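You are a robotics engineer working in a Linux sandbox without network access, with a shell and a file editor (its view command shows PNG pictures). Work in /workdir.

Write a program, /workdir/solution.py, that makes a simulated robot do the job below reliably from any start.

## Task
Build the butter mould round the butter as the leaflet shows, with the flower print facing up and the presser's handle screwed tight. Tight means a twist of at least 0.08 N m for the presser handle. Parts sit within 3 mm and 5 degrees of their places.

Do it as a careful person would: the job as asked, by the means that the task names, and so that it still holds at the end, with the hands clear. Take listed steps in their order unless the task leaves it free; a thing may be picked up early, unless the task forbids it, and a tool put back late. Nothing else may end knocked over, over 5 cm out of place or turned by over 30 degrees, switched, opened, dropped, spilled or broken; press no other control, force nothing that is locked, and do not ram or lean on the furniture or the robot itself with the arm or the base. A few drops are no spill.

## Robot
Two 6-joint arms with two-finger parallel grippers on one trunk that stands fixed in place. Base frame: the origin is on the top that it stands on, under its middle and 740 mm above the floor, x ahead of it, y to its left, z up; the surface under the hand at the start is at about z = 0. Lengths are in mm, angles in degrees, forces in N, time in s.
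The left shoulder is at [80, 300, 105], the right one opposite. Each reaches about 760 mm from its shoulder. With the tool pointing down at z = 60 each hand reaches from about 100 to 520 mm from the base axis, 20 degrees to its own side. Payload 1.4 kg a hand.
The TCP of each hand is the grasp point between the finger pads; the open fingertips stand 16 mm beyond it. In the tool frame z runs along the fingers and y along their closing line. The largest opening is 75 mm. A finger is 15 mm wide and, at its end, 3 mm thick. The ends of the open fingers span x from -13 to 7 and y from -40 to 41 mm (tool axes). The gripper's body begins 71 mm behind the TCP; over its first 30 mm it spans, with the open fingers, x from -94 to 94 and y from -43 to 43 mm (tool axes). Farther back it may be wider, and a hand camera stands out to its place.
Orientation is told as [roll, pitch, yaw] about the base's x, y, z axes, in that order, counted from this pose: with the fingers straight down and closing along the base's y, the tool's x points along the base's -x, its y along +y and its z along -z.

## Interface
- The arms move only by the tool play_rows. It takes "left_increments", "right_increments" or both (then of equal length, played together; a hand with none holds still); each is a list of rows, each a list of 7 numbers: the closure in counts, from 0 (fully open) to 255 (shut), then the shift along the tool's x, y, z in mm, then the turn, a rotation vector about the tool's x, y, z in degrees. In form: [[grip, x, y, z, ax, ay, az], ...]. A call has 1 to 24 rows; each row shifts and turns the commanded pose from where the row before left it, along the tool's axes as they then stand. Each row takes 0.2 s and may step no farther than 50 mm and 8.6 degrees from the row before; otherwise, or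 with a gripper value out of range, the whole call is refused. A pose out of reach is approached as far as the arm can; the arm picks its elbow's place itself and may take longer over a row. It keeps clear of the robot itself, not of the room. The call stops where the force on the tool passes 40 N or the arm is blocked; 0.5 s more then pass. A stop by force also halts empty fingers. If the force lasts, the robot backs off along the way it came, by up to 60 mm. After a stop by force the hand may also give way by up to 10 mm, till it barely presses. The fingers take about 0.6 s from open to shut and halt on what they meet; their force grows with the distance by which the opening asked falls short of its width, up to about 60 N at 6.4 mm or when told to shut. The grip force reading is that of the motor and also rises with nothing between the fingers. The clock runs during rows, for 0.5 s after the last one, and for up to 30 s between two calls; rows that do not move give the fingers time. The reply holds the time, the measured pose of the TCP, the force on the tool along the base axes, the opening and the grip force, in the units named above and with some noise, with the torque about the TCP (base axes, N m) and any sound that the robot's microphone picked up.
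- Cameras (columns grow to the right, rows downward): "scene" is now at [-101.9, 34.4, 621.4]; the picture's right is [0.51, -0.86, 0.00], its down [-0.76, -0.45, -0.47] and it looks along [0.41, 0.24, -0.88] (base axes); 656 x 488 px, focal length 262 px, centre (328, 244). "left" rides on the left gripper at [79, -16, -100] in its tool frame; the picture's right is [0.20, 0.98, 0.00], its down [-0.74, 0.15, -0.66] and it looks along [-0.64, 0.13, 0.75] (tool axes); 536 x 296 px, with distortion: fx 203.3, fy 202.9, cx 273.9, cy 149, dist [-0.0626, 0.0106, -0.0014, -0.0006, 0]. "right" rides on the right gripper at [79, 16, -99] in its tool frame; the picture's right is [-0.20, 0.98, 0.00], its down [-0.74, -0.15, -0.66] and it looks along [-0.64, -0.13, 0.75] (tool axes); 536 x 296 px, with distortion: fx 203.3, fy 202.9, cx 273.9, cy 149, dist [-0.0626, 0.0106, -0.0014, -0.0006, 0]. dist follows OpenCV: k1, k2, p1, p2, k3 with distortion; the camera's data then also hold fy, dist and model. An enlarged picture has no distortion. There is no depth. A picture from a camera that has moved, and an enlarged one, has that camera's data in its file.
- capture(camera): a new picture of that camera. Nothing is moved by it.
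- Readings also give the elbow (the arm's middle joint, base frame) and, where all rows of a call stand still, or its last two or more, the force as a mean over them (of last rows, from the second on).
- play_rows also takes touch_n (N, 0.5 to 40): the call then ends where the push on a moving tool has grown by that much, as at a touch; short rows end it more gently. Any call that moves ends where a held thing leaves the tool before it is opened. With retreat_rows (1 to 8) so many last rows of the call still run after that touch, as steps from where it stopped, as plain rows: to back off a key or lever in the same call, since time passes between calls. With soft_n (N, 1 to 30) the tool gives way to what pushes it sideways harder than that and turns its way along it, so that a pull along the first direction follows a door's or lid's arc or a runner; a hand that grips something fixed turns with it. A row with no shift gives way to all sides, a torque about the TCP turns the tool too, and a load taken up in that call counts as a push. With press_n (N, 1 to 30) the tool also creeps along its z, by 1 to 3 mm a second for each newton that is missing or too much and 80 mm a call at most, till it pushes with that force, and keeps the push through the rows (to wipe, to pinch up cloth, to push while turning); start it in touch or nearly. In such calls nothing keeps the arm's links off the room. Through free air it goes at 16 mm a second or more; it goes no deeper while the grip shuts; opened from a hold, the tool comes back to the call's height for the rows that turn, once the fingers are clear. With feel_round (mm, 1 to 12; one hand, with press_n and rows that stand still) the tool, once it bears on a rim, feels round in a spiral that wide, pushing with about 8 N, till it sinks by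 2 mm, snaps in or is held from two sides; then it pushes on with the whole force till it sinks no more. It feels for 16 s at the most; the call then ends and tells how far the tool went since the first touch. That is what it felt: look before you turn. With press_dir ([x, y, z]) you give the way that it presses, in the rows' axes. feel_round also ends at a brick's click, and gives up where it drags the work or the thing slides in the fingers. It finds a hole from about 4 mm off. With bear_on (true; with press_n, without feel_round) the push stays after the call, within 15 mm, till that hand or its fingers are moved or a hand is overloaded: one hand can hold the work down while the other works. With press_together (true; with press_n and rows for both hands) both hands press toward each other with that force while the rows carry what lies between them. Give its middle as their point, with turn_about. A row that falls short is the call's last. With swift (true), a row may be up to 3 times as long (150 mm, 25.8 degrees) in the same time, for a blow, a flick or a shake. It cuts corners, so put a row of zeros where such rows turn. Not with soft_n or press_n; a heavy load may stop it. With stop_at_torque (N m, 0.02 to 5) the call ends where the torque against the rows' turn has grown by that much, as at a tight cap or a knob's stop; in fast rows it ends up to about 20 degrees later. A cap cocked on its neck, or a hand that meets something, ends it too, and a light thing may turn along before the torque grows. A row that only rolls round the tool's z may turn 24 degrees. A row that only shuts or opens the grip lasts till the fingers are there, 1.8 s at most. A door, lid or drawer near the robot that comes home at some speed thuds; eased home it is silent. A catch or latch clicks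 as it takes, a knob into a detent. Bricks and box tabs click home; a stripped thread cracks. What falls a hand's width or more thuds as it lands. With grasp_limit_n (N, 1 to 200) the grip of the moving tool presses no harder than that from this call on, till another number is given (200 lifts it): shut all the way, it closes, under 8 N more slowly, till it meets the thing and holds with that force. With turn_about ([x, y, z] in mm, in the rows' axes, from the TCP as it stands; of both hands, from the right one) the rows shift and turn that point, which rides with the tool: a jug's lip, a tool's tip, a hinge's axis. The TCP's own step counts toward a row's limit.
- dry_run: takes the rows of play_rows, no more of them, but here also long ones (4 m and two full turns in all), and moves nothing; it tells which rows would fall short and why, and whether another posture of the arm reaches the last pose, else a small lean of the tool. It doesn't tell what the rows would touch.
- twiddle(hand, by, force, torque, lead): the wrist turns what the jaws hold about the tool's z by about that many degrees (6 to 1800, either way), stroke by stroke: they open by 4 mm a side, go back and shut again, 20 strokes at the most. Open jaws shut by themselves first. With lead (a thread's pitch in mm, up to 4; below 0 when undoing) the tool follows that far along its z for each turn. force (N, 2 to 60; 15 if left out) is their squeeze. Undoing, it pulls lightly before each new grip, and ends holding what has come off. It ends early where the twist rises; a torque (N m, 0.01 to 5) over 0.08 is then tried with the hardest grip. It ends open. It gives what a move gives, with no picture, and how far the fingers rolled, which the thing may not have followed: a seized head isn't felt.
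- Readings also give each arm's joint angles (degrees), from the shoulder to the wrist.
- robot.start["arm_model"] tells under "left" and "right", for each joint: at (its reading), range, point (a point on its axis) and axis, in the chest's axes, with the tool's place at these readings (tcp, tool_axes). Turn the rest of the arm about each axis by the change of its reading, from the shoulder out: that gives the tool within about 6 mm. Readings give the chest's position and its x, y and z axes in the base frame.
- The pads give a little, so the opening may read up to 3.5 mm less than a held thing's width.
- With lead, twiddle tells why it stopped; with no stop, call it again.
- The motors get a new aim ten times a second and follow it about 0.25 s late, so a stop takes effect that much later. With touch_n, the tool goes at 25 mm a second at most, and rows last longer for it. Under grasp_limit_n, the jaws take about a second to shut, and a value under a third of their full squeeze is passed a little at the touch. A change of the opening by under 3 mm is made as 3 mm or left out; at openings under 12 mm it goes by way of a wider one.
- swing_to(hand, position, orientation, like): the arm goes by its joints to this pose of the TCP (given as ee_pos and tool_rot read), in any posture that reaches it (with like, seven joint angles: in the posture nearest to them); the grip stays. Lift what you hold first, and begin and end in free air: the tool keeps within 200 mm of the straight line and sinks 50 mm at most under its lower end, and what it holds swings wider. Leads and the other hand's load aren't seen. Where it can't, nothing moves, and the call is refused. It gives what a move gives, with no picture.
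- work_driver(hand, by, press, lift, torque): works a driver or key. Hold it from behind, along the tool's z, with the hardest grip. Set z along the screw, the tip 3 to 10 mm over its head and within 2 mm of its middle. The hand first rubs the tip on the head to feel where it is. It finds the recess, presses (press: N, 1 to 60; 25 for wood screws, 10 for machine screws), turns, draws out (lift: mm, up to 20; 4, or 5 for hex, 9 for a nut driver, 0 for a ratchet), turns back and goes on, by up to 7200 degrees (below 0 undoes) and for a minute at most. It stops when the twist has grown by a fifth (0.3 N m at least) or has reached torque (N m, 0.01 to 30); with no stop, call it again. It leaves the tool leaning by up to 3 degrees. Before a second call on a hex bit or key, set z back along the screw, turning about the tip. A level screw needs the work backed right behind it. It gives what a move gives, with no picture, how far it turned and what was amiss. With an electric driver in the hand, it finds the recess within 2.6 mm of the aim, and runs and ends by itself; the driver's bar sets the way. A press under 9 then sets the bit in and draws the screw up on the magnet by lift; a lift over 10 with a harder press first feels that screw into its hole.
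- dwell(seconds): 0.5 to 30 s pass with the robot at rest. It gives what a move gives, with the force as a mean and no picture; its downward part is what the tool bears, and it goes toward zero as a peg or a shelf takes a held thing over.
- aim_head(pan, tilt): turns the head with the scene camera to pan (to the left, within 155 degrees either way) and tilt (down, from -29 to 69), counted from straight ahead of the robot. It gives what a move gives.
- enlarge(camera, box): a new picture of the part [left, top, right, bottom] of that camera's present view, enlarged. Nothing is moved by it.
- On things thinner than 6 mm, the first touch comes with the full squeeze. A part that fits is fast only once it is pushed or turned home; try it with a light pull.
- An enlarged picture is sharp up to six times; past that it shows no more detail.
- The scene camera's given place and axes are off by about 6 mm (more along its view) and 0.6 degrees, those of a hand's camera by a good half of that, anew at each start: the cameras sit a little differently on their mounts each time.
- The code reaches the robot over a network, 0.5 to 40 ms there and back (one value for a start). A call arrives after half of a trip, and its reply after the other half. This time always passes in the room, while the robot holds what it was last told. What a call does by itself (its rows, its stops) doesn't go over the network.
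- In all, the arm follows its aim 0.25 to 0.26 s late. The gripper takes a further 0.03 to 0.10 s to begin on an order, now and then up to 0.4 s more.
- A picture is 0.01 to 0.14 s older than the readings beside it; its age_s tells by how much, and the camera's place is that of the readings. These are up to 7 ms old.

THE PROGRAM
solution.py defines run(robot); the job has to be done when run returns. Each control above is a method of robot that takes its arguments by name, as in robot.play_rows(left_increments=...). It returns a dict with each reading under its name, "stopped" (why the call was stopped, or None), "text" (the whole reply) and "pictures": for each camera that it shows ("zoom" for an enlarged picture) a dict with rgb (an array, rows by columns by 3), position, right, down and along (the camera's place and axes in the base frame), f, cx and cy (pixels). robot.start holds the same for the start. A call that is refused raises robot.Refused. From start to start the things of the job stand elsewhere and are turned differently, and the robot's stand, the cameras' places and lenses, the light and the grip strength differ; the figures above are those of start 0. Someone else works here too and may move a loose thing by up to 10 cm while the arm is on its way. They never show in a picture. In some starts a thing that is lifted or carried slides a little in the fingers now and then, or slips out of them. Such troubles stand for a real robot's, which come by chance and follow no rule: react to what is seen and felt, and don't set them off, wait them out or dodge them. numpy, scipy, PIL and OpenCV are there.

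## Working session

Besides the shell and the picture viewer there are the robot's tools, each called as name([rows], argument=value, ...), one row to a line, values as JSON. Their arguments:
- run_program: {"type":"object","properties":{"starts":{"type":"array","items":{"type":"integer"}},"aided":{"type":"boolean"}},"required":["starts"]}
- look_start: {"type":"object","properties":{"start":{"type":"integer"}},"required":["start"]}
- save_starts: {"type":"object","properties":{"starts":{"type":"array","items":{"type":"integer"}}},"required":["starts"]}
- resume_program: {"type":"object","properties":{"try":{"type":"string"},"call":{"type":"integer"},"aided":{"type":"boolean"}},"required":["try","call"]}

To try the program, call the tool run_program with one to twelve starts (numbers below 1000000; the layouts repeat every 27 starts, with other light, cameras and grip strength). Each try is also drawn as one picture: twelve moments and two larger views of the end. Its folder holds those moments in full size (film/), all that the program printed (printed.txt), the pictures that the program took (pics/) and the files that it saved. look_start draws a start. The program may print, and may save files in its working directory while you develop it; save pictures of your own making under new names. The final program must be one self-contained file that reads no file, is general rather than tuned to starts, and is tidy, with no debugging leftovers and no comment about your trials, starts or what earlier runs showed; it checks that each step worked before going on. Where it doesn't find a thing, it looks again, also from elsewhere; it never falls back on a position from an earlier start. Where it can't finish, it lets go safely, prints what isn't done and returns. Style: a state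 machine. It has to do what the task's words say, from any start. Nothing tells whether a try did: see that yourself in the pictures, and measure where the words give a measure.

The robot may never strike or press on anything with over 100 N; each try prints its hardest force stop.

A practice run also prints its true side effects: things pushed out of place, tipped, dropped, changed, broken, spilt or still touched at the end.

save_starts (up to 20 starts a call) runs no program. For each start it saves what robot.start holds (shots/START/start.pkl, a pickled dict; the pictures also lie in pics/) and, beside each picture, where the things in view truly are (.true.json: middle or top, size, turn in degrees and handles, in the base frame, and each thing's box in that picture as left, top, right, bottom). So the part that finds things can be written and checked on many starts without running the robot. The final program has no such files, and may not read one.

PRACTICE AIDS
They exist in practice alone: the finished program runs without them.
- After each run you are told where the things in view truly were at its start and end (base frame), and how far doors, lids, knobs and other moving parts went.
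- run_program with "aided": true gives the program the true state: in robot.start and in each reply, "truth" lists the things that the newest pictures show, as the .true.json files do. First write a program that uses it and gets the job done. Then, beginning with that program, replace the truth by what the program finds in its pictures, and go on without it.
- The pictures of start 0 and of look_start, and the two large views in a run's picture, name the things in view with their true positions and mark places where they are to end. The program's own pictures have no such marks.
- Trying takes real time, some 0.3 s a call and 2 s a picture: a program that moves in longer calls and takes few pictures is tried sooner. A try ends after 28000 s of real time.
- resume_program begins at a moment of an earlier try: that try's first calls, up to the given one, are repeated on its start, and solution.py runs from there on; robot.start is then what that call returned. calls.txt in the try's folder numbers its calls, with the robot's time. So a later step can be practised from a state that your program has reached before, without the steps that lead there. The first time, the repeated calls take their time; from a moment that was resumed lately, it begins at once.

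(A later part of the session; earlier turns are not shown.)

run_program(starts=[224,231,243,244,245,246,247,248,249,250,251,252], aided=true)

```text
start 224: the program ran to its end; ended at 1361 s after 945 calls; force stops 0; side effects: none; picture: runs/052_start224/film.png
truly, at the start (base frame, mm): butter mould base middle [492.0, 172.0, 18.0], turned -175.0 degrees; flower print plate middle [267.0, 42.0, 6.0], turned -102.0 degrees; chilled butter block middle [192.0, 86.0, 24.0], turned 63.0 degrees; grooved side board middle [461.0, 492.0, 46.0], turned -105.0 degrees; end board middle [360.0, 470.0, 42.0], turned -15.0 degrees; clamping yoke middle [148.0, 438.0, 21.0], turned -141.0 degrees; grooved side board middle [417.0, 504.0, 46.0], turned -105.0 degrees; end board middle [385.0, 561.0, 42.0], turned -15.0 degrees; clamping yoke middle [558.0, 560.0, 21.0], turned 168.0 degrees; presser plate middle [100.0, -71.0, 15.0], turned -11.0 degrees; presser handle middle [265.0, -203.0, 17.0], turned 8.0 degrees; milk setting bowl middle [550.0, -294.0, 42.0], turned -102.0 degrees; board rack middle [417.0, 504.0, 11.0], turned -105.0 degrees; butter saucer middle [359.0, -18.0, 6.0], turned -102.0 degrees
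truly, at the end (base frame, mm): butter mould base middle [492.0, 172.0, 18.0], turned -175.0 degrees; chilled butter block middle [491.0, 170.0, 64.0], turned -175.0 degrees; grooved side board middle [489.0, 204.0, 58.0], turned 5.0 degrees; end board middle [553.0, 177.0, 62.0], turned -175.0 degrees; clamping yoke middle [409.0, 165.0, 87.0], turned -175.0 degrees; grooved side board middle [494.0, 140.0, 58.0], turned -175.0 degrees; end board middle [430.0, 166.0, 62.0], turned -175.0 degrees; clamping yoke middle [574.0, 179.0, 87.0], turned 5.0 degrees; presser plate middle [491.0, 172.0, 103.0], turned 3.0 degrees; presser handle middle [491.0, 172.0, 130.0], turned -98.0 degrees
The mould is built and its handle is tight.

start 231: the program ran to its end; ended at 993 s after 742 calls; force stops 0; side effects: none; picture: runs/052_start231/film.png
truly, at the start (base frame, mm): butter mould base middle [263.0, -75.0, 18.0], turned -23.0 degrees; flower print plate middle [464.0, -65.0, 6.0], turned -87.0 degrees; chilled butter block middle [264.0, -321.0, 24.0], turned 86.0 degrees; grooved side board middle [337.0, 241.0, 46.0], turned -92.0 degrees; end board middle [243.0, 197.0, 42.0], turned -2.0 degrees; clamping yoke middle [99.0, 97.0, 21.0], turned -167.0 degrees; grooved side board middle [291.0, 243.0, 46.0], turned -92.0 degrees; end board middle [246.0, 291.0, 42.0], turned -2.0 degrees; clamping yoke middle [163.0, 221.0, 21.0], turned 27.0 degrees; presser plate middle [338.0, -465.0, 15.0], turned -76.0 degrees; presser handle middle [461.0, -455.0, 17.0], turned -45.0 degrees; butter saucer middle [413.0, -287.0, 6.0], turned -79.0 degrees; board rack middle [291.0, 243.0, 11.0], turned -92.0 degrees; cream crock middle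 [528.0, 468.0, 97.0], turned -79.0 degrees; leaflet middle [615.0, 101.0, 133.0], turned -87.0 degrees; milk setting bowl middle [697.0, -467.0, 42.0], turned -79.0 degrees
truly, at the end (base frame, mm): butter mould base middle [263.0, -75.0, 18.0], turned -23.0 degrees; chilled butter block middle [264.0, -75.0, 64.0], turned 156.0 degrees; grooved side board middle [276.0, -45.0, 58.0], turned -23.0 degrees; end board middle [206.0, -51.0, 62.0], turned -24.0 degrees; clamping yoke middle [187.0, -42.0, 87.0], turned 157.0 degrees; grooved side board middle [250.0, -104.0, 58.0], turned 157.0 degrees; end board middle [319.0, -99.0, 62.0], turned -23.0 degrees; clamping yoke middle [340.0, -107.0, 87.0], turned -23.0 degrees; presser plate middle [262.0, -73.0, 103.0], turned -24.0 degrees; presser handle middle [262.0, -73.0, 130.0], turned 102.0 degrees
The mould is built and its handle is tight.

start 243: the program ran to its end; ended at 1182 s after 824 calls; force stops 0; side effects: none; picture: runs/052_start243/film.png
truly, at the start (base frame, mm): butter mould base middle [431.0, 371.0, 18.0], turned -9.0 degrees; flower print plate middle [83.0, 105.0, 6.0], turned -102.0 degrees; chilled butter block middle [480.0, 195.0, 24.0], turned -103.0 degrees; grooved side board middle [220.0, 466.0, 46.0], turned -122.0 degrees; end board middle [118.0, 475.0, 42.0], turned -32.0 degrees; clamping yoke middle [367.0, 770.0, 21.0], turned 70.0 degrees; grooved side board middle [181.0, 490.0, 46.0], turned -122.0 degrees; end board middle [167.0, 554.0, 42.0], turned -32.0 degrees; clamping yoke middle [242.0, 655.0, 21.0], turned -59.0 degrees; presser plate middle [168.0, -52.0, 15.0], turned 24.0 degrees; presser handle middle [343.0, -37.0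, 17.0], turned -58.0 degrees; milk setting bowl middle [538.0, -160.0, 42.0], turned -94.0 degrees; butter saucer middle [311.0, 88.0, 6.0], turned -94.0 degrees; leaflet middle [682.0, 300.0, 133.0], turned -94.0 degrees; board rack middle [181.0, 490.0, 11.0], turned -122.0 degrees
truly, at the end (base frame, mm): butter mould base middle [431.0, 371.0, 18.0], turned -9.0 degrees; chilled butter block middle [430.0, 370.0, 64.0], turned -9.0 degrees; grooved side board middle [116.0, 621.0, 38.0], turned 60.0 degrees; end board middle [490.0, 362.0, 62.0], turned 173.0 degrees; clamping yoke middle [367.0, 770.0, 21.0], turned 70.0 degrees; grooved side board middle [425.0, 339.0, 58.0], turned 171.0 degrees; end board middle [367.0, 381.0, 62.0], turned -3.0 degrees; clamping yoke middle [242.0, 655.0, 21.0], turned -59.0 degrees; presser plate middle [168.0, -52.0, 15.0], turned 24.0 degrees; presser handle middle [343.0, -37.0, 17.0], turned -58.0 degrees
Not done: side A, side B, yoke A, yoke B, presser, handle (the end 1 is not where it was put).

start 244: the program ran to its end; ended at 1209 s after 855 calls; force stops 0; side effects: none; picture: runs/052_start244/film.png
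truly, at the start (base frame, mm): butter mould base middle [309.0, 75.0, 18.0], turned -98.0 degrees; flower print plate middle [182.0, -327.0, 6.0], turned -25.0 degrees; chilled butter block middle [238.0, -162.0, 28.0], turned -111.0 degrees; grooved side board middle [416.0, 346.0, 46.0], turned -99.0 degrees; end board middle [318.0, 314.0, 42.0], turned -9.0 degrees; clamping yoke middle [345.0, 550.0, 21.0], turned -129.0 degrees; grooved side board middle [371.0, 353.0, 46.0], turned -99.0 degrees; end board middle [333.0, 406.0, 42.0], turned -9.0 degrees; clamping yoke middle [517.0, 483.0, 21.0], turned -102.0 degrees; presser plate middle [115.0, 10.0, 15.0], turned 73.0 degrees; presser handle middle [396.0, -113.0, 17.0], turned 37.0 degrees; milk setting bowl middle [444.0, -456.0, 42.0], turned -105.0 degrees; butter saucer middle [238.0, -162.0, 6.0], turned -111.0 degrees; leaflet middle [586.0, -85.0, 133.0], turned -101.0 degrees; board rack middle [371.0, 353.0, 11.0], turned -99.0 degrees
truly, at the end (base frame, mm): butter mould base middle [309.0, 75.0, 18.0], turned -98.0 degrees; chilled butter block middle [309.0, 72.0, 64.0], turned -97.0 degrees; grooved side board middle [342.0, 70.0, 58.0], turned -98.0 degrees; end board middle [301.0, 13.0, 62.0], turned -99.0 degrees; clamping yoke middle [321.0, 156.0, 87.0], turned -98.0 degrees; grooved side board middle [278.0, 79.0, 58.0], turned 82.0 degrees; end board middle [317.0, 136.0, 62.0], turned -99.0 degrees; clamping yoke middle [298.0, -8.0, 87.0], turned -98.0 degrees; presser plate middle [310.0, 76.0, 103.0], turned 80.0 degrees; presser handle middle [310.0, 76.0, 130.0], turned -38.0 degrees
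The mould is built and its handle is tight.

start 245: the program ran to its end; ended at 1082 s after 780 calls; force stops 0; side effects: none; picture: runs/052_start245/film.png
truly, at the start (base frame, mm): butter mould base middle [401.0, 66.0, 18.0], turned -155.0 degrees; flower print plate middle [137.0, -109.0, 6.0], turned 170.0 degrees; chilled butter block middle [338.0, -191.0, 28.0], turned -82.0 degrees; grooved side board middle [368.0, 398.0, 46.0], turned -93.0 degrees; end board middle [274.0, 355.0, 42.0], turned -3.0 degrees; clamping yoke middle [453.0, 494.0, 21.0], turned -172.0 degrees; grooved side board middle [322.0, 400.0, 46.0], turned -93.0 degrees; end board middle [278.0, 449.0, 42.0], turned -3.0 degrees; clamping yoke middle [364.0, 561.0, 21.0], turned 37.0 degrees; presser plate middle [208.0, -382.0, 15.0], turned -151.0 degrees; presser handle middle [374.0, -370.0, 17.0], turned -23.0 degrees; butter saucer middle [338.0, -191.0, 6.0], turned -82.0 degrees; board rack middle [322.0, 400.0, 11.0], turned -93.0 degrees; milk setting bowl middle [592.0, -390.0, 42.0], turned -92.0 degrees; cream crock middle [642.0, 559.0, 97.0], turned -92.0 degrees
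truly, at the end (base frame, mm): butter mould base middle [401.0, 66.0, 18.0], turned -155.0 degrees; chilled butter block middle [401.0, 66.0, 64.0], turned 25.0 degrees; grooved side board middle [415.0, 37.0, 58.0], turned -156.0 degrees; end board middle [457.0, 91.0, 62.0], turned -156.0 degrees; clamping yoke middle [476.0, 100.0, 87.0], turned 24.0 degrees; grooved side board middle [387.0, 96.0, 58.0], turned 24.0 degrees; end board middle [345.0, 41.0, 62.0], turned -155.0 degrees; clamping yoke middle [325.0, 32.0, 87.0], turned -156.0 degrees; presser plate middle [400.0, 66.0, 103.0], turned -157.0 degrees; presser handle middle [400.0, 66.0, 130.0], turned 7.0 degrees
The mould is built and its handle is tight.

start 246: the program ran to its end; ended at 1374 s after 927 calls; force stops 0; side effects: none; picture: runs/052_start246/film.png
truly, at the start (base frame, mm): butter mould base middle [398.0, -45.0, 18.0], turned -11.0 degrees; flower print plate middle [119.0, -172.0, 6.0], turned 173.0 degrees; chilled butter block middle [194.0, 60.0, 24.0], turned 63.0 degrees; grooved side board middle [461.0, 156.0, 46.0], turned -114.0 degrees; end board middle [358.0, 150.0, 42.0], turned -24.0 degrees; clamping yoke middle [418.0, 333.0, 21.0], turned -71.0 degrees; grooved side board middle [419.0, 175.0, 46.0], turned -114.0 degrees; end board middle [396.0, 236.0, 42.0], turned -24.0 degrees; presser plate middle [160.0, -415.0, 15.0], turned 62.0 degrees; presser handle middle [348.0, -429.0, 17.0], turned -117.0 degrees; butter saucer middle [333.0, -264.0, 6.0], turned -91.0 degrees; board rack middle [419.0, 175.0, 11.0], turned -114.0 degrees; cream crock middle [606.0, 449.0, 97.0], turned -91.0 degrees; milk setting bowl middle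 [573.0, -500.0, 42.0], turned -91.0 degrees; leaflet middle [655.0, -58.0, 133.0], turned -92.0 degrees
truly, at the end (base frame, mm): butter mould base middle [398.0, -45.0, 18.0], turned -11.0 degrees; flower print plate middle [399.0, -44.0, 34.0], turned 169.0 degrees; chilled butter block middle [397.0, -45.0, 64.0], turned 169.0 degrees; grooved side board middle [404.0, -13.0, 58.0], turned -11.0 degrees; end board middle [459.0, -57.0, 62.0], turned -11.0 degrees; clamping yoke middle [316.0, -29.0, 87.0], turned 169.0 degrees; grooved side board middle [392.0, -77.0, 58.0], turned 169.0 degrees; end board middle [337.0, -33.0, 62.0], turned 169.0 degrees; clamping yoke middle [479.0, -61.0, 87.0], turned 169.0 degrees; presser plate middle [399.0, -46.0, 103.0], turned 167.0 degrees; presser handle middle [399.0, -46.0, 130.0], turned 108.0 degrees
The mould is built and its handle is tight.

start 247: the program ran to its end; ended at 1158 s after 810 calls; force stops 0; side effects: none; picture: runs/052_start247/film.png
truly, at the start (base frame, mm): butter mould base middle [300.0, -52.0, 18.0], turned -79.0 degrees; flower print plate middle [125.0, -114.0, 6.0], turned 102.0 degrees; chilled butter block middle [483.0, -107.0, 24.0], turned -139.0 degrees; grooved side board middle [380.0, 219.0, 46.0], turned -74.0 degrees; end board middle [304.0, 149.0, 42.0], turned 16.0 degrees; clamping yoke middle [14.0, 159.0, 21.0], turned 45.0 degrees; grooved side board middle [336.0, 206.0, 46.0], turned -74.0 degrees; end board middle [279.0, 239.0, 42.0], turned 16.0 degrees; clamping yoke middle [306.0, 400.0, 21.0], turned -82.0 degrees; presser plate middle [450.0, -443.0, 15.0], turned 136.0 degrees; presser handle middle [253.0, -307.0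, 17.0], turned -124.0 degrees; butter saucer middle [398.0, -287.0, 6.0], turned -81.0 degrees; board rack middle [336.0, 206.0, 11.0], turned -74.0 degrees; cream crock middle [539.0, 464.0, 97.0], turned -81.0 degrees; milk setting bowl middle [675.0, -476.0, 42.0], turned -81.0 degrees; leaflet middle [682.0, 81.0, 133.0], turned -82.0 degrees
truly, at the end (base frame, mm): butter mould base middle [300.0, -52.0, 18.0], turned -79.0 degrees; chilled butter block middle [298.0, -52.0, 64.0], turned -79.0 degrees; grooved side board middle [268.0, -58.0, 58.0], turned 101.0 degrees; end board middle [312.0, -112.0, 62.0], turned -79.0 degrees; clamping yoke middle [315.0, -134.0, 87.0], turned -79.0 degrees; grooved side board middle [332.0, -46.0, 58.0], turned -79.0 degrees; end board middle [288.0, 9.0, 62.0], turned -80.0 degrees; clamping yoke middle [284.0, 29.0, 87.0], turned -79.0 degrees; presser plate middle [299.0, -50.0, 103.0], turned -81.0 degrees; presser handle middle [299.0, -50.0, 130.0], turned -127.0 degrees
The mould is built and its handle is tight.

start 248: the program ran to its end; ended at 1185 s after 860 calls; force stops 0; side effects: none; picture: runs/052_start248/film.png
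truly, at the start (base frame, mm): butter mould base middle [335.0, -59.0, 18.0], turned -2.0 degrees; flower print plate middle [182.0, -191.0, 6.0], turned -172.0 degrees; chilled butter block middle [438.0, -198.0, 24.0], turned -33.0 degrees; grooved side board middle [275.0, 170.0, 46.0], turned -99.0 degrees; end board middle [177.0, 138.0, 42.0], turned -9.0 degrees; clamping yoke middle [416.0, 333.0, 21.0], turned -83.0 degrees; grooved side board middle [229.0, 177.0, 46.0], turned -99.0 degrees; end board middle [191.0, 231.0, 42.0], turned -9.0 degrees; clamping yoke middle [386.0, 213.0, 21.0], turned -170.0 degrees; presser plate middle [263.0, -444.0, 15.0], turned -2.0 degrees; presser handle middle [409.0, -402.0, 17.0], turned 73.0 degrees; butter saucer middle [367.0, -286.0, 6.0], turned -85.0 degrees; board rack middle [229.0, 177.0, 11.0], turned -99.0 degrees; cream crock middle [604.0, 412.0, 97.0], turned -89.0 degrees; leaflet middle [616.0, -154.0, 133.0], turned -92.0 degrees; milk setting bowl middle [611.0, -538.0, 42.0], turned -89.0 degrees
truly, at the end (base frame, mm): butter mould base middle [334.0, -59.0, 18.0], turned -2.0 degrees; flower print plate middle [335.0, -59.0, 34.0], turned 179.0 degrees; chilled butter block middle [335.0, -60.0, 64.0], turned -1.0 degrees; grooved side board middle [335.0, -27.0, 58.0], turned -2.0 degrees; end board middle [272.0, -58.0, 62.0], turned -2.0 degrees; clamping yoke middle [251.0, -56.0, 87.0], turned 178.0 degrees; grooved side board middle [333.0, -91.0, 58.0], turned 178.0 degrees; end board middle [396.0, -61.0, 62.0], turned -2.0 degrees; clamping yoke middle [417.0, -62.0, 87.0], turned 178.0 degrees; presser plate middle [333.0, -59.0, 103.0], turned -4.0 degrees; presser handle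 middle [333.0, -59.0, 130.0], turned -136.0 degrees
The mould is built and its handle is tight.

start 249: the program ran to its end; ended at 1245 s after 872 calls; force stops 0; side effects: none; picture: runs/052_start249/film.png
truly, at the start (base frame, mm): butter mould base middle [391.0, 300.0, 18.0], turned -12.0 degrees; flower print plate middle [31.0, 143.0, 6.0], turned -149.0 degrees; chilled butter block middle [180.0, 218.0, 24.0], turned -60.0 degrees; grooved side board middle [363.0, 528.0, 46.0], turned -125.0 degrees; end board middle [261.0, 542.0, 42.0], turned -35.0 degrees; clamping yoke middle [140.0, 638.0, 21.0], turned -6.0 degrees; grooved side board middle [325.0, 554.0, 46.0], turned -125.0 degrees; end board middle [315.0, 619.0, 42.0], turned -35.0 degrees; clamping yoke middle [308.0, 703.0, 21.0], turned -108.0 degrees; presser plate middle [181.0, -155.0, 15.0], turned 21.0 degrees; presser handle middle [403.0, 104.0, 17.0], turned 97.0 degrees; milk setting bowl middle [501.0, -244.0, 42.0], turned -96.0 degrees; leaflet middle [646.0, 222.0, 133.0], turned -93.0 degrees; board rack middle [325.0, 554.0, 11.0], turned -125.0 degrees; butter saucer middle [280.0, 9.0, 6.0], turned -96.0 degrees
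truly, at the end (base frame, mm): butter mould base middle [391.0, 300.0, 18.0], turned -12.0 degrees; flower print plate middle [392.0, 300.0, 34.0], turned -12.0 degrees; chilled butter block middle [392.0, 299.0, 64.0], turned -12.0 degrees; grooved side board middle [398.0, 332.0, 58.0], turned -12.0 degrees; end board middle [331.0, 312.0, 62.0], turned -12.0 degrees; clamping yoke middle [310.0, 318.0, 87.0], turned -12.0 degrees; grooved side board middle [384.0, 268.0, 58.0], turned 168.0 degrees; end board middle [451.0, 286.0, 62.0], turned -12.0 degrees; clamping yoke middle [472.0, 282.0, 87.0], turned -12.0 degrees; presser plate middle [392.0, 300.0, 103.0], turned 166.0 degrees; presser handle middle [392.0, 300.0, 130.0], turned 75.0 degrees
The mould is built and its handle is tight.

start 250: the program ran to its end; ended at 1338 s after 897 calls; force stops 0; side effects: none; picture: runs/052_start250/film.png
truly, at the start (base frame, mm): butter mould base middle [356.0, -161.0, 18.0], turned 18.0 degrees; flower print plate middle [172.0, -372.0, 6.0], turned 119.0 degrees; chilled butter block middle [456.0, -327.0, 24.0], turned -91.0 degrees; grooved side board middle [389.0, 65.0, 46.0], turned -104.0 degrees; end board middle [288.0, 42.0, 42.0], turned -14.0 degrees; clamping yoke middle [234.0, 316.0, 21.0], turned -160.0 degrees; grooved side board middle [344.0, 76.0, 46.0], turned -104.0 degrees; end board middle [312.0, 133.0, 42.0], turned -14.0 degrees; clamping yoke middle [165.0, 47.0, 21.0], turned 177.0 degrees; presser plate middle [157.0, -606.0, 15.0], turned 134.0 degrees; presser handle middle [370.0, -656.0, 17.0], turned -20.0 degrees; butter saucer middle [356.0, -454.0, 6.0], turned -85.0 degrees; cream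 crock middle [551.0, 285.0, 97.0], turned -85.0 degrees; board rack middle [344.0, 76.0, 11.0], turned -104.0 degrees; leaflet middle [634.0, -133.0, 133.0], turned -89.0 degrees; milk setting bowl middle [620.0, -663.0, 42.0], turned -85.0 degrees
truly, at the end (base frame, mm): butter mould base middle [356.0, -161.0, 18.0], turned 18.0 degrees; chilled butter block middle [355.0, -160.0, 64.0], turned 18.0 degrees; grooved side board middle [346.0, -130.0, 58.0], turned 18.0 degrees; end board middle [297.0, -180.0, 62.0], turned 18.0 degrees; clamping yoke middle [435.0, -136.0, 87.0], turned -162.0 degrees; grooved side board middle [365.0, -192.0, 58.0], turned -163.0 degrees; end board middle [414.0, -142.0, 62.0], turned 18.0 degrees; clamping yoke middle [276.0, -186.0, 87.0], turned -162.0 degrees; presser plate middle [355.0, -161.0, 103.0], turned -164.0 degrees; presser handle middle [355.0, -161.0, 130.0], turned -165.0 degrees
The mould is built and its handle is tight.

start 251: the program ran to its end; ended at 1262 s after 890 calls; force stops 0; side effects: none; picture: runs/052_start251/film.png
truly, at the start (base frame, mm): butter mould base middle [492.0, 172.0, 18.0], turned -175.0 degrees; flower print plate middle [267.0, 42.0, 6.0], turned -102.0 degrees; chilled butter block middle [192.0, 86.0, 24.0], turned 63.0 degrees; grooved side board middle [461.0, 492.0, 46.0], turned -105.0 degrees; end board middle [360.0, 470.0, 42.0], turned -15.0 degrees; clamping yoke middle [148.0, 438.0, 21.0], turned -141.0 degrees; grooved side board middle [417.0, 504.0, 46.0], turned -105.0 degrees; end board middle [385.0, 561.0, 42.0], turned -15.0 degrees; clamping yoke middle [558.0, 560.0, 21.0], turned 168.0 degrees; presser plate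 middle [100.0, -71.0, 15.0], turned -11.0 degrees; presser handle middle [265.0, -203.0, 17.0], turned 8.0 degrees; milk setting bowl middle [550.0, -294.0, 42.0], turned -102.0 degrees; board rack middle [417.0, 504.0, 11.0], turned -105.0 degrees; butter saucer middle [359.0, -18.0, 6.0], turned -102.0 degrees
truly, at the end (base frame, mm): butter mould base middle [492.0, 172.0, 18.0], turned -175.0 degrees; chilled butter block middle [492.0, 171.0, 64.0], turned -177.0 degrees; grooved side board middle [489.0, 205.0, 58.0], turned 5.0 degrees; end board middle [553.0, 177.0, 62.0], turned -176.0 degrees; clamping yoke middle [409.0, 165.0, 87.0], turned -175.0 degrees; grooved side board middle [494.0, 140.0, 58.0], turned -175.0 degrees; end board middle [430.0, 167.0, 62.0], turned -176.0 degrees; clamping yoke middle [574.0, 179.0, 87.0], turned 5.0 degrees; presser plate middle [490.0, 172.0, 103.0], turned 3.0 degrees; presser handle middle [490.0, 172.0, 130.0], turned -101.0 degrees
The mould is built and its handle is tight.

start 252: the program ran to its end; ended at 823 s after 592 calls; force stops 0; side effects: none; picture: runs/052_start252/film.png
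truly, at the start (base frame, mm): butter mould base middle [420.0, -217.0, 18.0], turned -89.0 degrees; flower print plate middle [280.0, -700.0, 6.0], turned 57.0 degrees; chilled butter block middle [233.0, -198.0, 24.0], turned -69.0 degrees; grooved side board middle [200.0, 59.0, 46.0], turned -52.0 degrees; end board middle [156.0, -35.0, 42.0], turned 38.0 degrees; clamping yoke middle [418.0, 142.0, 21.0], turned -174.0 degrees; grooved side board middle [163.0, 31.0, 46.0], turned -52.0 degrees; end board middle [98.0, 40.0, 42.0], turned 38.0 degrees; clamping yoke middle [316.0, 124.0, 21.0], turned -6.0 degrees; presser plate middle [177.0, -556.0, 15.0], turned -69.0 degrees; presser handle middle [390.0, -689.0, 17.0], turned 26.0 degrees; butter saucer middle [346.0, -479.0, 6.0], turned -87.0 degrees; leaflet middle [649.0, -256.0, 133.0], turned -98.0 degrees; cream crock middle [567.0, 253.0, 97.0], turned -87.0 degrees; board rack middle [163.0, 31.0, 11.0], turned -52.0 degrees
truly, at the end (base frame, mm): butter mould base middle [420.0, -217.0, 18.0], turned -89.0 degrees; grooved side board middle [452.0, -217.0, 58.0], turned -89.0 degrees; end board middle [419.0, -156.0, 62.0], turned -89.0 degrees; clamping yoke middle [418.0, -134.0, 87.0], turned 91.0 degrees; grooved side board middle [388.0, -217.0, 58.0], turned 91.0 degrees; end board middle [421.0, -278.0, 62.0], turned -89.0 degrees; clamping yoke middle [422.0, -300.0, 87.0], turned -89.0 degrees; presser plate middle [419.0, -216.0, 103.0], turned -89.0 degrees; presser handle middle [390.0, -689.0, 17.0], turned 26.0 degrees
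Not done: handle (the hands cannot bring the handle to its place).
```

```bash
cd /workdir; grep -v "^#" /tmp/c32.txt; tail -1 /tmp/c32.txt; grep -H "SETBACK\|Error" runs/052_*/log.txt | cut -c10-; cat f.sh; ./f.sh 052_start243 0 2000 "LEG\|SETBACK\|CHECK\|TRUTH.*side\|STOPPED" 170
```

```text
050_start224 8 yoke 2 0 [450. 224.] -175 gap -3 body 294
050_start231 15 plate 2 [491. -14.] 93 gap 10 body 394
050_start235 19 handle 1 [289. -98.] -102 gap 6 body 197
050_start235 19 handle 7 [ 277. -138.] -102 gap 8 body 173
050_start240 24 plate 1 [ 517. -629.] 46 gap 13 body 444
050_start240 24 plate 2 [ 510. -610.] 46 gap 10 body 428
050_start240 24 plate 6 [ 507. -643.] 46 gap 28 body 445
045_start189 0 handle 5 [438.  -4.] -148 gap 9 body 349
045_start193 4 plate 1 [195. -64.] 102 gap 9 body 98
045_start193 4 plate 4 [197. -52.] 102 gap 4 body 99
042_start171 9 handle 8 [ 404. -719.] -64 gap 30 body 461
041_start140 5 butter 1 [ 522. -156.] 147 gap -6 body 368
041_start140 5 butter 2 [ 523. -209.] 147 gap -6 body 363
041_start140 5 handle 1 [ 470. -372.] -18 gap 8 body 382
041_start141 6 butter 5 [236. 268.] 120 gap 4 body 83
041_start141 6 handle 2 [424. 192.] 7 gap 13 body 338
041_start142 7 butter 6 [ 510. -319.] 89 gap 6 body 380
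041_start142 7 handle 1 [ 438. -592.] -111 gap 24 body 396
041_start142 7 handle 4 [ 443. -604.] -111 gap 16 body 407
041_start142 7 handle 5 [ 445. -648.] -111 gap 10 body 435
041_start145 10 handle 2 [ 261. -497.] -77 gap 9 body 205
041_start151 16 handle 2 [ 338. -297.] -103 gap 17 body 226
# 26 1440 954 22
start224/log.txt: 235   270 SETBACK the left arm stopped: stopped in row 4 (left hand): the held thing left the tool; the commanded pose is now the measured one
start224/log.txt: 364   447 SETBACK the end 2 is not under the hand
start243/log.txt:  36    53 SETBACK the left arm fell short
start243/log.txt: 487   619 SETBACK the left arm fell short
start243/log.txt: 572   738 SETBACK the side 1 does not sit right
start243/log.txt: 672   903 SETBACK the side 1 does not go in
start243/log.txt: 726  1009 SETBACK the side 1 does not go in
start243/log.txt: 780  1114 SETBACK the side 1 does not go in
start243/log.txt: 822  1170 SETBACK the end 1 is not where it was put
start244/log.txt: 145   171 SETBACK the butter does not sit right
start246/log.txt: 121   142 SETBACK the butter does not sit right
start246/log.txt: 241   300 SETBACK the left arm stopped: stopped in row 5 (left hand): the held thing left the tool; the commanded pose is now the measured one
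start248/log.txt: 120   133 SETBACK the butter does not sit right
start251/log.txt: 113   139 SETBACK the butter does not sit right
start252/log.txt: 113   140 SETBACK the butter does not sit right
start252/log.txt: 564   800 SETBACK the hands cannot bring the handle to its place
start252/log.txt: 572   817 SETBACK the hands cannot bring the handle to its place
start252/log.txt: 577   817 SETBACK the hands cannot bring the handle to its place
start252/log.txt: 582   817 SETBACK the hands cannot bring the handle to its place
start252/log.txt: 587   817 SETBACK the hands cannot bring the handle to its place
start252/log.txt: 592   817 SETBACK the hands cannot bring the handle to its place
#!/bin/bash
# f.sh RUN from to PATTERN [width]
echo "# $1"; grep -v ' travel \| == \| dry ' runs/$1/log.txt | awk -v a=$2 -v b=$3 '($1+0>=a && $1+0<=b)' | sed 's/  */ /g; s/\[ /[/g; s/np.float64//g' | grep "$4" | cut -c1-${5:-150}
# 052_start243
 1 3 TRUTH base(431,371,18 y-9 t0) plate(83,105,6 y-102 t0) butter(480,195,24 y-103 t0) side(220,466,46 y-122 t0) end(118,475,42 y-32 t0) yoke(367,770,21 y70 t0) side(181
 25 28 LEG plate left plate lean -5.00 [-20.13 0. 18.96] 5.18 [426.05 375.37 27.99] 50
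 28 42 LEG plate left plate lean -5.00 [-41.13 0. 18.96] 8.88 [429.12 372.92 28.03] 50
 36 53 STOPPED reach , approached as far as the arm can: row 1 (row 1: the arm would meet the robot's body; short by 3.0 mm and 0.0 degrees) right_ee_pos: [-416.8, -773.8
 36 53 SETBACK the left arm fell short
 54 67 LEG plate right None lean 0.00 [-0. 0. 18.5] 10.09 [165. 90. 0.] 50
 57 81 LEG plate right None lean 0.00 [-0. 0. 18.5] 7.35 [165. 90. 0.] 50
 90 110 CHECK plate True [-1.03 -0.65 0.01 -0.01 0.02 -0.15]
 90 110 LEG plate left plate lean 0.00 [-0. 0. 18.5] 0.58 [429.52 373.94 28.03] 50
 153 180 CHECK plate True [0.14 -0.52 0.15 -0.21 0.06 -0.12]
 153 180 LEG butter left butter lean 5.00 [-0.87 0. 32.51] 0.21 [430.32 373.47 39.96] 47
 206 241 CHECK butter True [-0.29 0.23 0. 0. -0.01 -0.61]
 206 241 LEG side 2 left side A lean 10.00 [-73.26 -0. 72.89] 0.23 [425.45 341.66 20. ] 12
 216 254 TRUTH side(182,490,46 y-122 t1)
 217 255 TRUTH side(183,493,64 y-122 t1)
 218 260 TRUTH side(419,318,91 y170 t4)
 220 262 TRUTH side(426,326,74 y170 t5)
 224 268 TRUTH side(425,335,76 y170 t3)
 225 269 TRUTH side(423,334,75 y170 t2)
 226 270 TRUTH side(422,335,67 y170 t1)
 230 274 TRUTH side(425,340,68 y170 t1)
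 231 275 TRUTH side(425,341,66 y171 t1)
 236 281 TRUTH side(425,340,70 y171 t1)
 238 283 TRUTH side(425,340,70 y171 t0)
 242 287 TRUTH side(425,340,69 y171 t0)
 243 288 TRUTH side(427,339,68 y171 t0)
 244 289 TRUTH side(426,339,65 y171 t0)
 248 294 TRUTH side(426,339,58 y171 t0)
 252 297 TRUTH side(425,339,58 y171 t0)
 263 307 CHECK side 2 True [0.63 0.29 -0.08 -0.07 0.02 -0.11]
 263 307 LEG side 1 left None lean 5.00 [-74.13 -0. 72.51] 3.94 [390. 585. 0.] 12
 274 322 TRUTH side(221,465,64 y-122 t0)
 275 327 TRUTH side(385,579,70 y-30 t1)
 276 327 TRUTH side(385,578,70 y-30 t1)
 277 328 TRUTH side(386,580,48 y-30 t0)
 281 330 TRUTH side(388,582,42 y-30 t0)
 282 331 TRUTH side(388,581,38 y-30 t0)
 294 339 CHECK side 1 True [0.26 -1.72 -0.03 0.04 -0.02 -0. ]
 294 339 LEG side 1 left side B lean 5.00 [-75.87 0. 72.51] 0.25 [436.4 404.71 19.95] 12
 306 356 TRUTH side(383,576,50 y-30 t2)
 307 358 TRUTH side(440,424,100 y-9 t1)
 309 360 TRUTH side(437,414,80 y-9 t0)
 310 360 TRUTH side(436,414,80 y-9 t0)
 313 365 TRUTH side(436,406,71 y-9 t0)
 317 370 TRUTH side(436,402,69 y-9 t0) side(425,338,58 y171 t0)
 318 371 TRUTH side(425,339,58 y171 t0)
 323 377 TRUTH side(436,402,63 y-9 t1)
 329 385 TRUTH side(436,402,58 y-9 t0)
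 330 387 TRUTH side(436,403,58 y-9 t0)
 338 393 CHECK side 1 True [-0.51 -0.06 -0.04 -0.11 0.03 -0.15]
 338 393 LEG end 1 left end A lean 15.00 [-2.59 0. 78.64] 0.47 [370.44 382.95 27.93] 11.40
 380 448 TRUTH side(436,402,58 y-9 t0) end(370,380,68 y-9 t1)
 386 456 TRUTH side(425,335,58 y171 t8) end(370,380,62 y-9 t0)
 395 470 CHECK end 1 True [-4.19 0.21 -0.03 0. 0.06 0.14]
 395 470 LEG side 2 left side A lean 15.00 [-72.41 -0. 73.14] 0.39 [426.15 341.33 19.91] 12
 404 487 TRUTH side(426,340,58 y171 t1) end(370,381,62 y-9 t0)
 407 490 TRUTH side(425,339,58 y171 t0)
 416 498 CHECK side 2 True [0.41 -0.17 -0.06 0.17 0.01 -0.07]
 416 498 LEG end 2 left end B lean -20.00 [3.42 0. 78.59] 1.04 [491.47 363.37 27.89] 11.40
 469 587 TRUTH side(436,403,58 y-9 t0) end(490,361,127 y170 t1)
 475 598 TRUTH side(435,402,58 y-9 t0) end(490,360,74 y171 t1) side(425,338,60 y171 t1) end(370,381,62 y-9 t1)
 476 599 TRUTH side(425,339,58 y171 t1) end(370,381,62 y-9 t0)
 477 600 TRUTH side(437,409,58 y-9 t11) end(491,361,62 y170 t0) side(425,339,58 y171 t0)
 486 614 CHECK end 2 True [-7.01 0.08 0.01 0.16 0.02 -0.07]
 486 614 LEG side 1 left side B lean 10.00 [-89.74 0. 68.89] 2.03 [436.46 404.76 19.88] 12
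 487 619 STOPPED reach , approached as far as the arm can: row 1 (row 1: the arm can't take that pose from this posture; short by 0.0 mm and 6.0 degrees) right_ee_pos: [-
 487 619 SETBACK the left arm fell short
 500 630 LEG side 1 left side B lean 20.00 [84.58 0. 69.26] 2.21 [436.37 404.79 19.89] 12
 515 656 TRUTH plate(430,372,34 y-9 t0) butter(431,371,64 y-10 t0) side(435,410,67 y-9 t12) end(490,362,62 y172 t0) side(425,340,58 y171 t0) end(369,381,62 y-7 t0)
 516 657 TRUTH side(431,423,100 y-10 t1)
 518 659 TRUTH side(440,416,78 y-10 t1)
 522 666 TRUTH side(438,409,73 y-9 t1)
 523 667 TRUTH side(430,406,72 y-9 t1) end(490,361,62 y172 t0) side(425,339,58 y171 t0) end(368,380,62 y-6 t0)
 524 669 TRUTH side(438,407,72 y-9 t1) side(425,340,58 y171 t0) end(369,380,62 y-6 t0)
 527 669 TRUTH side(439,407,72 y-9 t1)
 528 673 TRUTH side(435,405,67 y-9 t0) side(425,339,58 y171 t0)
 529 674 TRUTH side(434,405,71 y-9 t0) end(368,380,62 y-5 t0)
 530 675 TRUTH side(436,405,69 y-9 t1) end(491,361,62 y170 t0) end(369,380,62 y-7 t0)
 534 681 TRUTH side(435,405,68 y-9 t1) side(425,339,58 y171 t1) end(369,380,62 y-7 t1)
 535 682 TRUTH side(436,404,68 y-9 t1) end(369,379,62 y-7 t1)
 536 683 TRUTH side(436,404,70 y-9 t1) end(369,379,62 y-8 t1)
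 542 689 TRUTH side(436,404,71 y-9 t1) side(425,338,58 y171 t2) end(369,379,63 y-7 t2)
 546 696 TRUTH side(436,404,69 y-9 t1) side(425,339,58 y171 t1) end(369,379,62 y-8 t1)
 547 697 TRUTH side(435,404,68 y-9 t1) end(490,361,62 y171 t0) end(369,379,62 y-7 t1)
 552 706 TRUTH side(436,404,65 y-9 t1) end(491,361,62 y170 t0) end(369,379,62 y-8 t1)
 556 714 TRUTH side(435,404,67 y-9 t1) end(490,361,62 y171 t0) side(425,337,58 y171 t4) end(369,378,63 y-7 t2)
 557 716 TRUTH side(436,404,65 y-9 t1) end(491,361,62 y171 t0) side(425,336,58 y171 t5) end(369,379,62 y-8 t1)
 561 725 TRUTH side(425,336,58 y171 t6)
 563 727 TRUTH side(436,403,64 y-10 t1)
 572 738 CHECK side 1 True [0.3 0.36 5.62 -0.26 0.93 -0.53]
 572 738 SETBACK the side 1 does not sit right
 584 753 LEG side 2 left side A lean 10.00 [89.74 -0. 68.89] 1.80 [426.34 342.22 19.88] 12
 594 775 TRUTH side(436,404,65 y-10 t1) side(425,339,58 y171 t0) end(369,380,62 y-8 t0)
 595 776 TRUTH side(436,404,64 y-10 t1)
 606 787 CHECK side 2 True [0.36 0.27 -0.07 -0.05 0. 0.05]
 606 787 LEG side 1 left side B lean 25.00 [-92.23 0. 69.25] 1.98 [436.32 405.41 19.89] 12
 616 799 TRUTH side(436,404,65 y-10 t1) end(491,362,62 y170 t0)
 617 800 TRUTH butter(430,371,64 y-9 t0) side(434,405,78 y-9 t2) end(490,362,62 y173 t0) end(368,380,62 y-5 t0)
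 618 802 TRUTH side(436,422,98 y-9 t1) end(490,363,62 y173 t0)
 620 803 TRUTH side(433,414,75 y-9 t1)
 623 803 TRUTH side(433,413,75 y-9 t1)
 624 812 TRUTH side(433,406,71 y-9 t0)
 625 813 TRUTH side(440,409,75 y-9 t1) end(491,363,62 y171 t0)
 626 814 TRUTH side(434,406,70 y-8 t0) end(490,363,62 y172 t0)
 630 823 TRUTH side(436,406,69 y-8 t0) end(490,362,62 y173 t0)
 631 824 TRUTH side(434,405,69 y-9 t1) end(489,361,62 y173 t0) side(425,339,58 y171 t1) end(367,380,62 y-5 t1)
 632 825 TRUTH side(435,405,70 y-9 t0) end(490,361,62 y173 t0) side(425,339,58 y171 t0) end(368,380,62 y-5 t0)
 636 832 TRUTH side(438,404,71 y-9 t1) end(490,361,62 y172 t1) end(369,380,62 y-8 t0)
 637 833 TRUTH side(437,405,68 y-9 t0) end(490,361,62 y172 t0) end(368,380,62 y-8 t0)
 638 834 TRUTH side(437,404,69 y-9 t1) side(425,339,58 y171 t1) end(368,379,63 y-7 t1)
 642 843 TRUTH side(437,405,69 y-9 t1) end(368,379,62 y-8 t1)
 643 844 TRUTH side(437,404,70 y-9 t1) side(425,338,58 y171 t2) end(368,379,63 y-7 t2)
 644 845 TRUTH side(437,404,69 y-9 t1) end(368,379,63 y-7 t1)
 648 852 TRUTH side(436,404,69 y-9 t1) end(490,360,62 y172 t1) side(425,339,58 y171 t1)
 649 853 TRUTH side(436,404,70 y-9 t1) end(490,361,62 y172 t1) end(368,380,62 y-7 t1)
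 654 862 TRUTH side(437,404,66 y-9 t1) end(490,361,62 y171 t1) end(369,379,62 y-9 t1)
 658 872 TRUTH side(437,405,66 y-8 t1) end(490,361,62 y172 t0) end(369,379,62 y-8 t1)
 659 874 TRUTH side(436,404,66 y-9 t1) side(425,338,58 y171 t2)
 663 885 TRUTH side(437,404,65 y-9 t1) end(491,361,62 y170 t0) side(425,335,58 y171 t9) end(369,379,63 y-8 t1)
 664 886 TRUTH side(436,404,66 y-8 t1) side(425,334,58 y171 t9)
 668 901 TRUTH side(437,404,66 y-8 t1) end(491,361,62 y169 t0) side(424,333,58 y171 t11)
 672 903 SETBACK the side 1 does not go in
 673 913 TRUTH side(433,400,112 y-9 t0) end(490,360,62 y172 t1) end(367,376,64 y-6 t6)
 673 913 LEG side 1 left side B lean 24.86 [-92.67 -0.05 69.35] 3.48 [436.17 405.15 19.88] 12
 674 915 TRUTH side(438,419,102 y-9 t0) end(491,360,62 y170 t0) end(368,380,62 y-7 t0)
 676 916 TRUTH side(437,415,78 y-9 t0)
 680 925 TRUTH side(436,407,74 y-9 t1)
 684 932 TRUTH side(437,404,69 y-9 t1) end(368,379,62 y-7 t1)
 685 932 TRUTH side(437,404,70 y-9 t1) end(368,378,63 y-7 t2)
 686 934 TRUTH side(436,404,69 y-9 t1) end(368,379,62 y-7 t1)
 688 934 TRUTH side(436,404,68 y-9 t1)
 690 940 TRUTH side(436,404,67 y-9 t1) end(368,379,62 y-8 t1)
 692 942 TRUTH side(436,404,70 y-9 t1) end(368,377,64 y-7 t4)
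 696 951 TRUTH side(437,404,70 y-9 t1) end(492,360,62 y170 t0) end(370,379,62 y-9 t2)
 697 952 TRUTH side(436,404,69 y-9 t1) end(491,360,62 y170 t0) end(369,379,62 y-7 t1)
 698 953 TRUTH side(436,404,70 y-8 t1) end(369,378,63 y-8 t2)
 702 962 TRUTH side(437,404,69 y-9 t1) end(370,378,63 y-8 t3)
 708 973 TRUTH side(438,404,66 y-9 t1) end(492,360,62 y169 t0) end(370,379,62 y-9 t2)
 712 984 TRUTH side(436,404,65 y-9 t1) end(491,361,62 y171 t0) end(369,379,62 y-6 t3)
 713 985 TRUTH side(436,404,66 y-9 t1)
 717 996 TRUTH side(437,404,66 y-9 t1) end(492,360,62 y169 t0) end(370,378,63 y-8 t2)
 718 997 TRUTH side(438,404,66 y-8 t1)
 722 1008 TRUTH side(437,404,65 y-8 t1) end(369,378,63 y-8 t1)
 723 1009 TRUTH side(437,404,66 y-9 t1) end(492,361,62 y169 t0) end(369,378,63 y-8 t2)
 726 1009 SETBACK the side 1 does not go in
 727 1017 TRUTH butter(430,370,64 y-9 t0) side(434,401,111 y-9 t0) end(491,360,62 y172 t0) end(367,376,64 y-6 t6)
 727 1017 LEG side 1 left side B lean 25.24 [-93. -0.05 69.41] 5.97 [436.3 405.22 19.88] 12
 728 1019 TRUTH side(440,418,105 y-9 t1) end(491,360,62 y170 t0) end(369,379,62 y-8 t0)
 730 1020 TRUTH side(436,416,80 y-8 t0)
 732 1020 TRUTH side(436,416,79 y-8 t0)
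 734 1029 TRUTH side(437,407,71 y-9 t0)
 738 1036 TRUTH side(438,404,69 y-9 t1) end(369,379,62 y-9 t1)
 739 1037 TRUTH side(437,404,70 y-9 t1) end(490,360,62 y171 t0) end(368,379,62 y-8 t1)
 740 1038 TRUTH side(436,404,69 y-9 t1) end(490,360,62 y172 t1) end(368,379,62 y-7 t1)
 744 1045 TRUTH side(436,404,70 y-9 t1) end(368,379,63 y-7 t1)
 745 1046 TRUTH side(437,404,69 y-9 t1) end(490,360,62 y172 t0) end(368,379,62 y-7 t1)
 748 1047 TRUTH side(437,404,70 y-9 t1)
 750 1054 TRUTH side(436,404,68 y-9 t1)
 752 1055 TRUTH side(435,404,70 y-9 t0) end(490,361,62 y173 t0) end(367,378,63 y-5 t3)
 756 1064 TRUTH side(436,404,70 y-9 t1) end(490,360,62 y173 t1) end(369,379,63 y-7 t2)
 757 1065 TRUTH side(435,404,69 y-9 t0) end(490,361,62 y173 t0) end(368,379,63 y-5 t2)
 758 1066 TRUTH side(435,405,69 y-9 t0)
 762 1074 TRUTH side(436,404,65 y-9 t1) end(369,379,62 y-7 t2)
 764 1074 TRUTH side(436,404,65 y-8 t1)
 766 1085 TRUTH side(437,404,65 y-9 t1) end(490,360,62 y173 t0) end(370,379,62 y-8 t2)
 771 1098 TRUTH side(437,404,66 y-9 t1) end(370,378,63 y-8 t2)
 776 1112 TRUTH side(436,404,65 y-9 t1) end(370,378,63 y-7 t3)
 777 1114 TRUTH side(436,404,67 y-9 t2) end(489,360,63 y173 t1) end(369,378,63 y-7 t2)
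 780 1114 SETBACK the side 1 does not go in
 781 1121 TRUTH side(432,400,116 y-9 t1) end(490,360,63 y172 t1) end(367,377,64 y-4 t5)
 781 1121 LEG side 1 left None lean 25.51 [-93.15 -0.04 69.46] 6.57 [120. 630. 0.] 12
 782 1126 TRUTH side(118,615,71 y59 t1) end(490,361,62 y173 t0) end(367,380,62 y-3 t0)
 784 1128 TRUTH side(116,618,46 y60 t1)
 788 1132 TRUTH side(116,620,38 y60 t0)
 789 1133 TRUTH side(116,621,38 y60 t0)
 801 1141 CHECK side 1 True [2.16 0.3 0.05 -0.03 -0.01 0.04]
 801 1141 LEG side 2 left side A lean 10.00 [89.74 -0. 68.89] 2.11 [426.19 341.93 19.81] 12
 810 1158 TRUTH end(490,362,62 y173 t0) side(425,339,58 y171 t0) end(367,381,62 y-3 t0)
 822 1170 CHECK side 2 True [0.45 0.23 -0.08 0.02 0.06 0.03]
 822 1170 SETBACK the end 1 is not where it was put
```

```bash
cd /workdir && ./f.sh 052_start243 372 388 "watch\|pushed\|relaxed\|opened\|TRUTH" 150 | grep -v ERR; ./f.sh 052_start243 466 480 "watch\|pushed\|relaxed\|opened\|TRUTH" 150| grep -v ERR;  ./f.sh 052_start243 486 514 "MISHAP\|off side\|grasp\|mishap side 1" 150; sed -n '470,481p' runs/052_start243/calls.txt | cut -c1-150
```

```text
# 052_start243
 372 432 watch [-0.98 1.95 72.6 0.5 0.36 -0.04] in hand [-1.38 0.18 0.49 0.31 -0.59 0.17]
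 373 438 TRUTH end(367,379,132 y-9 t1)
 374 439 TRUTH end(370,380,132 y-9 t1)
 375 440 TRUTH end(369,381,133 y-9 t1)
 378 440 watch [-0.52 -0.46 70.68 -0.16 0.13 0.03] in hand [-1.48 0.19 0.61 0.31 -0.64 0.17]
 379 446 TRUTH end(370,380,124 y-9 t0)
 379 446 pushed 0 [0.68 0.28 62.63 0.33 0.11 -0.11] [1.5, 0.8, 0.4]
 380 448 TRUTH side(436,402,58 y-9 t0) end(370,380,68 y-9 t1)
 383 448 watch [0.65 0.89 5.75 0.26 0.05 -0.05] in hand [-1.41 0.18 0.6 0.31 -0.69 0.17]
 384 454 relaxed [0.03 0. -0.07]
 386 456 TRUTH side(425,335,58 y171 t8) end(370,380,62 y-9 t0)
 386 456 opened [0.12 0.01 0.03] 14.80
# 052_start243
 468 578 watch [0.71 -2.61 67.86 -0.76 -0.23 -0. ] in hand [-1.23 -0.13 -0.32 -0.58 -0.09 -0.35]
 469 587 TRUTH side(436,403,58 y-9 t0) end(490,361,127 y170 t1)
 470 589 TRUTH end(490,361,127 y171 t1)
 470 589 pushed 1.00 [-0.89 1.16 65.14 -0.05 0.12 0.02] [4.3, 0.0, 0.7]
 471 591 TRUTH end(490,361,71 y171 t0)
 474 591 watch [-0.24 1.04 8.95 0.56 0.14 0.17] in hand [-1.09 -0.13 -0.41 -0.59 -0.09 -0.35]
 475 598 TRUTH side(435,402,58 y-9 t0) end(490,360,74 y171 t1) side(425,338,60 y171 t1) end(370,381,62 y-9 t1)
 475 598 relaxed [-0.79 0.58 2.37]
 476 599 TRUTH side(425,339,58 y171 t1) end(370,381,62 y-9 t0)
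 477 600 TRUTH side(437,409,58 y-9 t11) end(491,361,62 y170 t0) side(425,339,58 y171 t0)
 477 600 opened [-2.44 30.47 4.45] 15.00
# 052_start243
 486 614 no mishap side 1 [0.79] [0.02 -0.12 -0.16 0.06 0.06 -0.03]
 486 614 off side 2 [0.29 -0.06 -0.07 -0.05 -0.04 -0.05]
 486 614 off side 1 [0.13 6.55 0.41 -10.86 -0.06 0. ]
 499 630 no mishap side 1 [0.78] [-0.07 -0. -0.03 -0.05 0.03 0.02]
 500 630 off side 2 [0.34 -0.1 -0.07 -0.04 -0.04 -0.06]
 500 630 off side 1 [0.09 6.57 0.36 -10.92 -0.04 0.02]
 508 643 MISHAP side 1 [0.22 0.52 0.51] [8.51 2.82 2.08 -0.43 0.35 1.08]
 508 643 ERR grasp side [-8.86 -3.54 1.82] tilt 11.36 11
 514 654 grasp [-0.88 0.75 0.4 -0.12 -0.01 -0.05] 11.60 60.30
470 588.7 s play_rows
471 591.0 s play_rows
472 591.0 s capture
473 591.1 s enlarge
474 591.1 s enlarge
475 597.6 s play_rows
476 598.7 s play_rows
477 600.1 s play_rows
478 601.4 s play_rows
479 603.1 s play_rows
480 603.1 s capture
481 603.1 s enlarge
```

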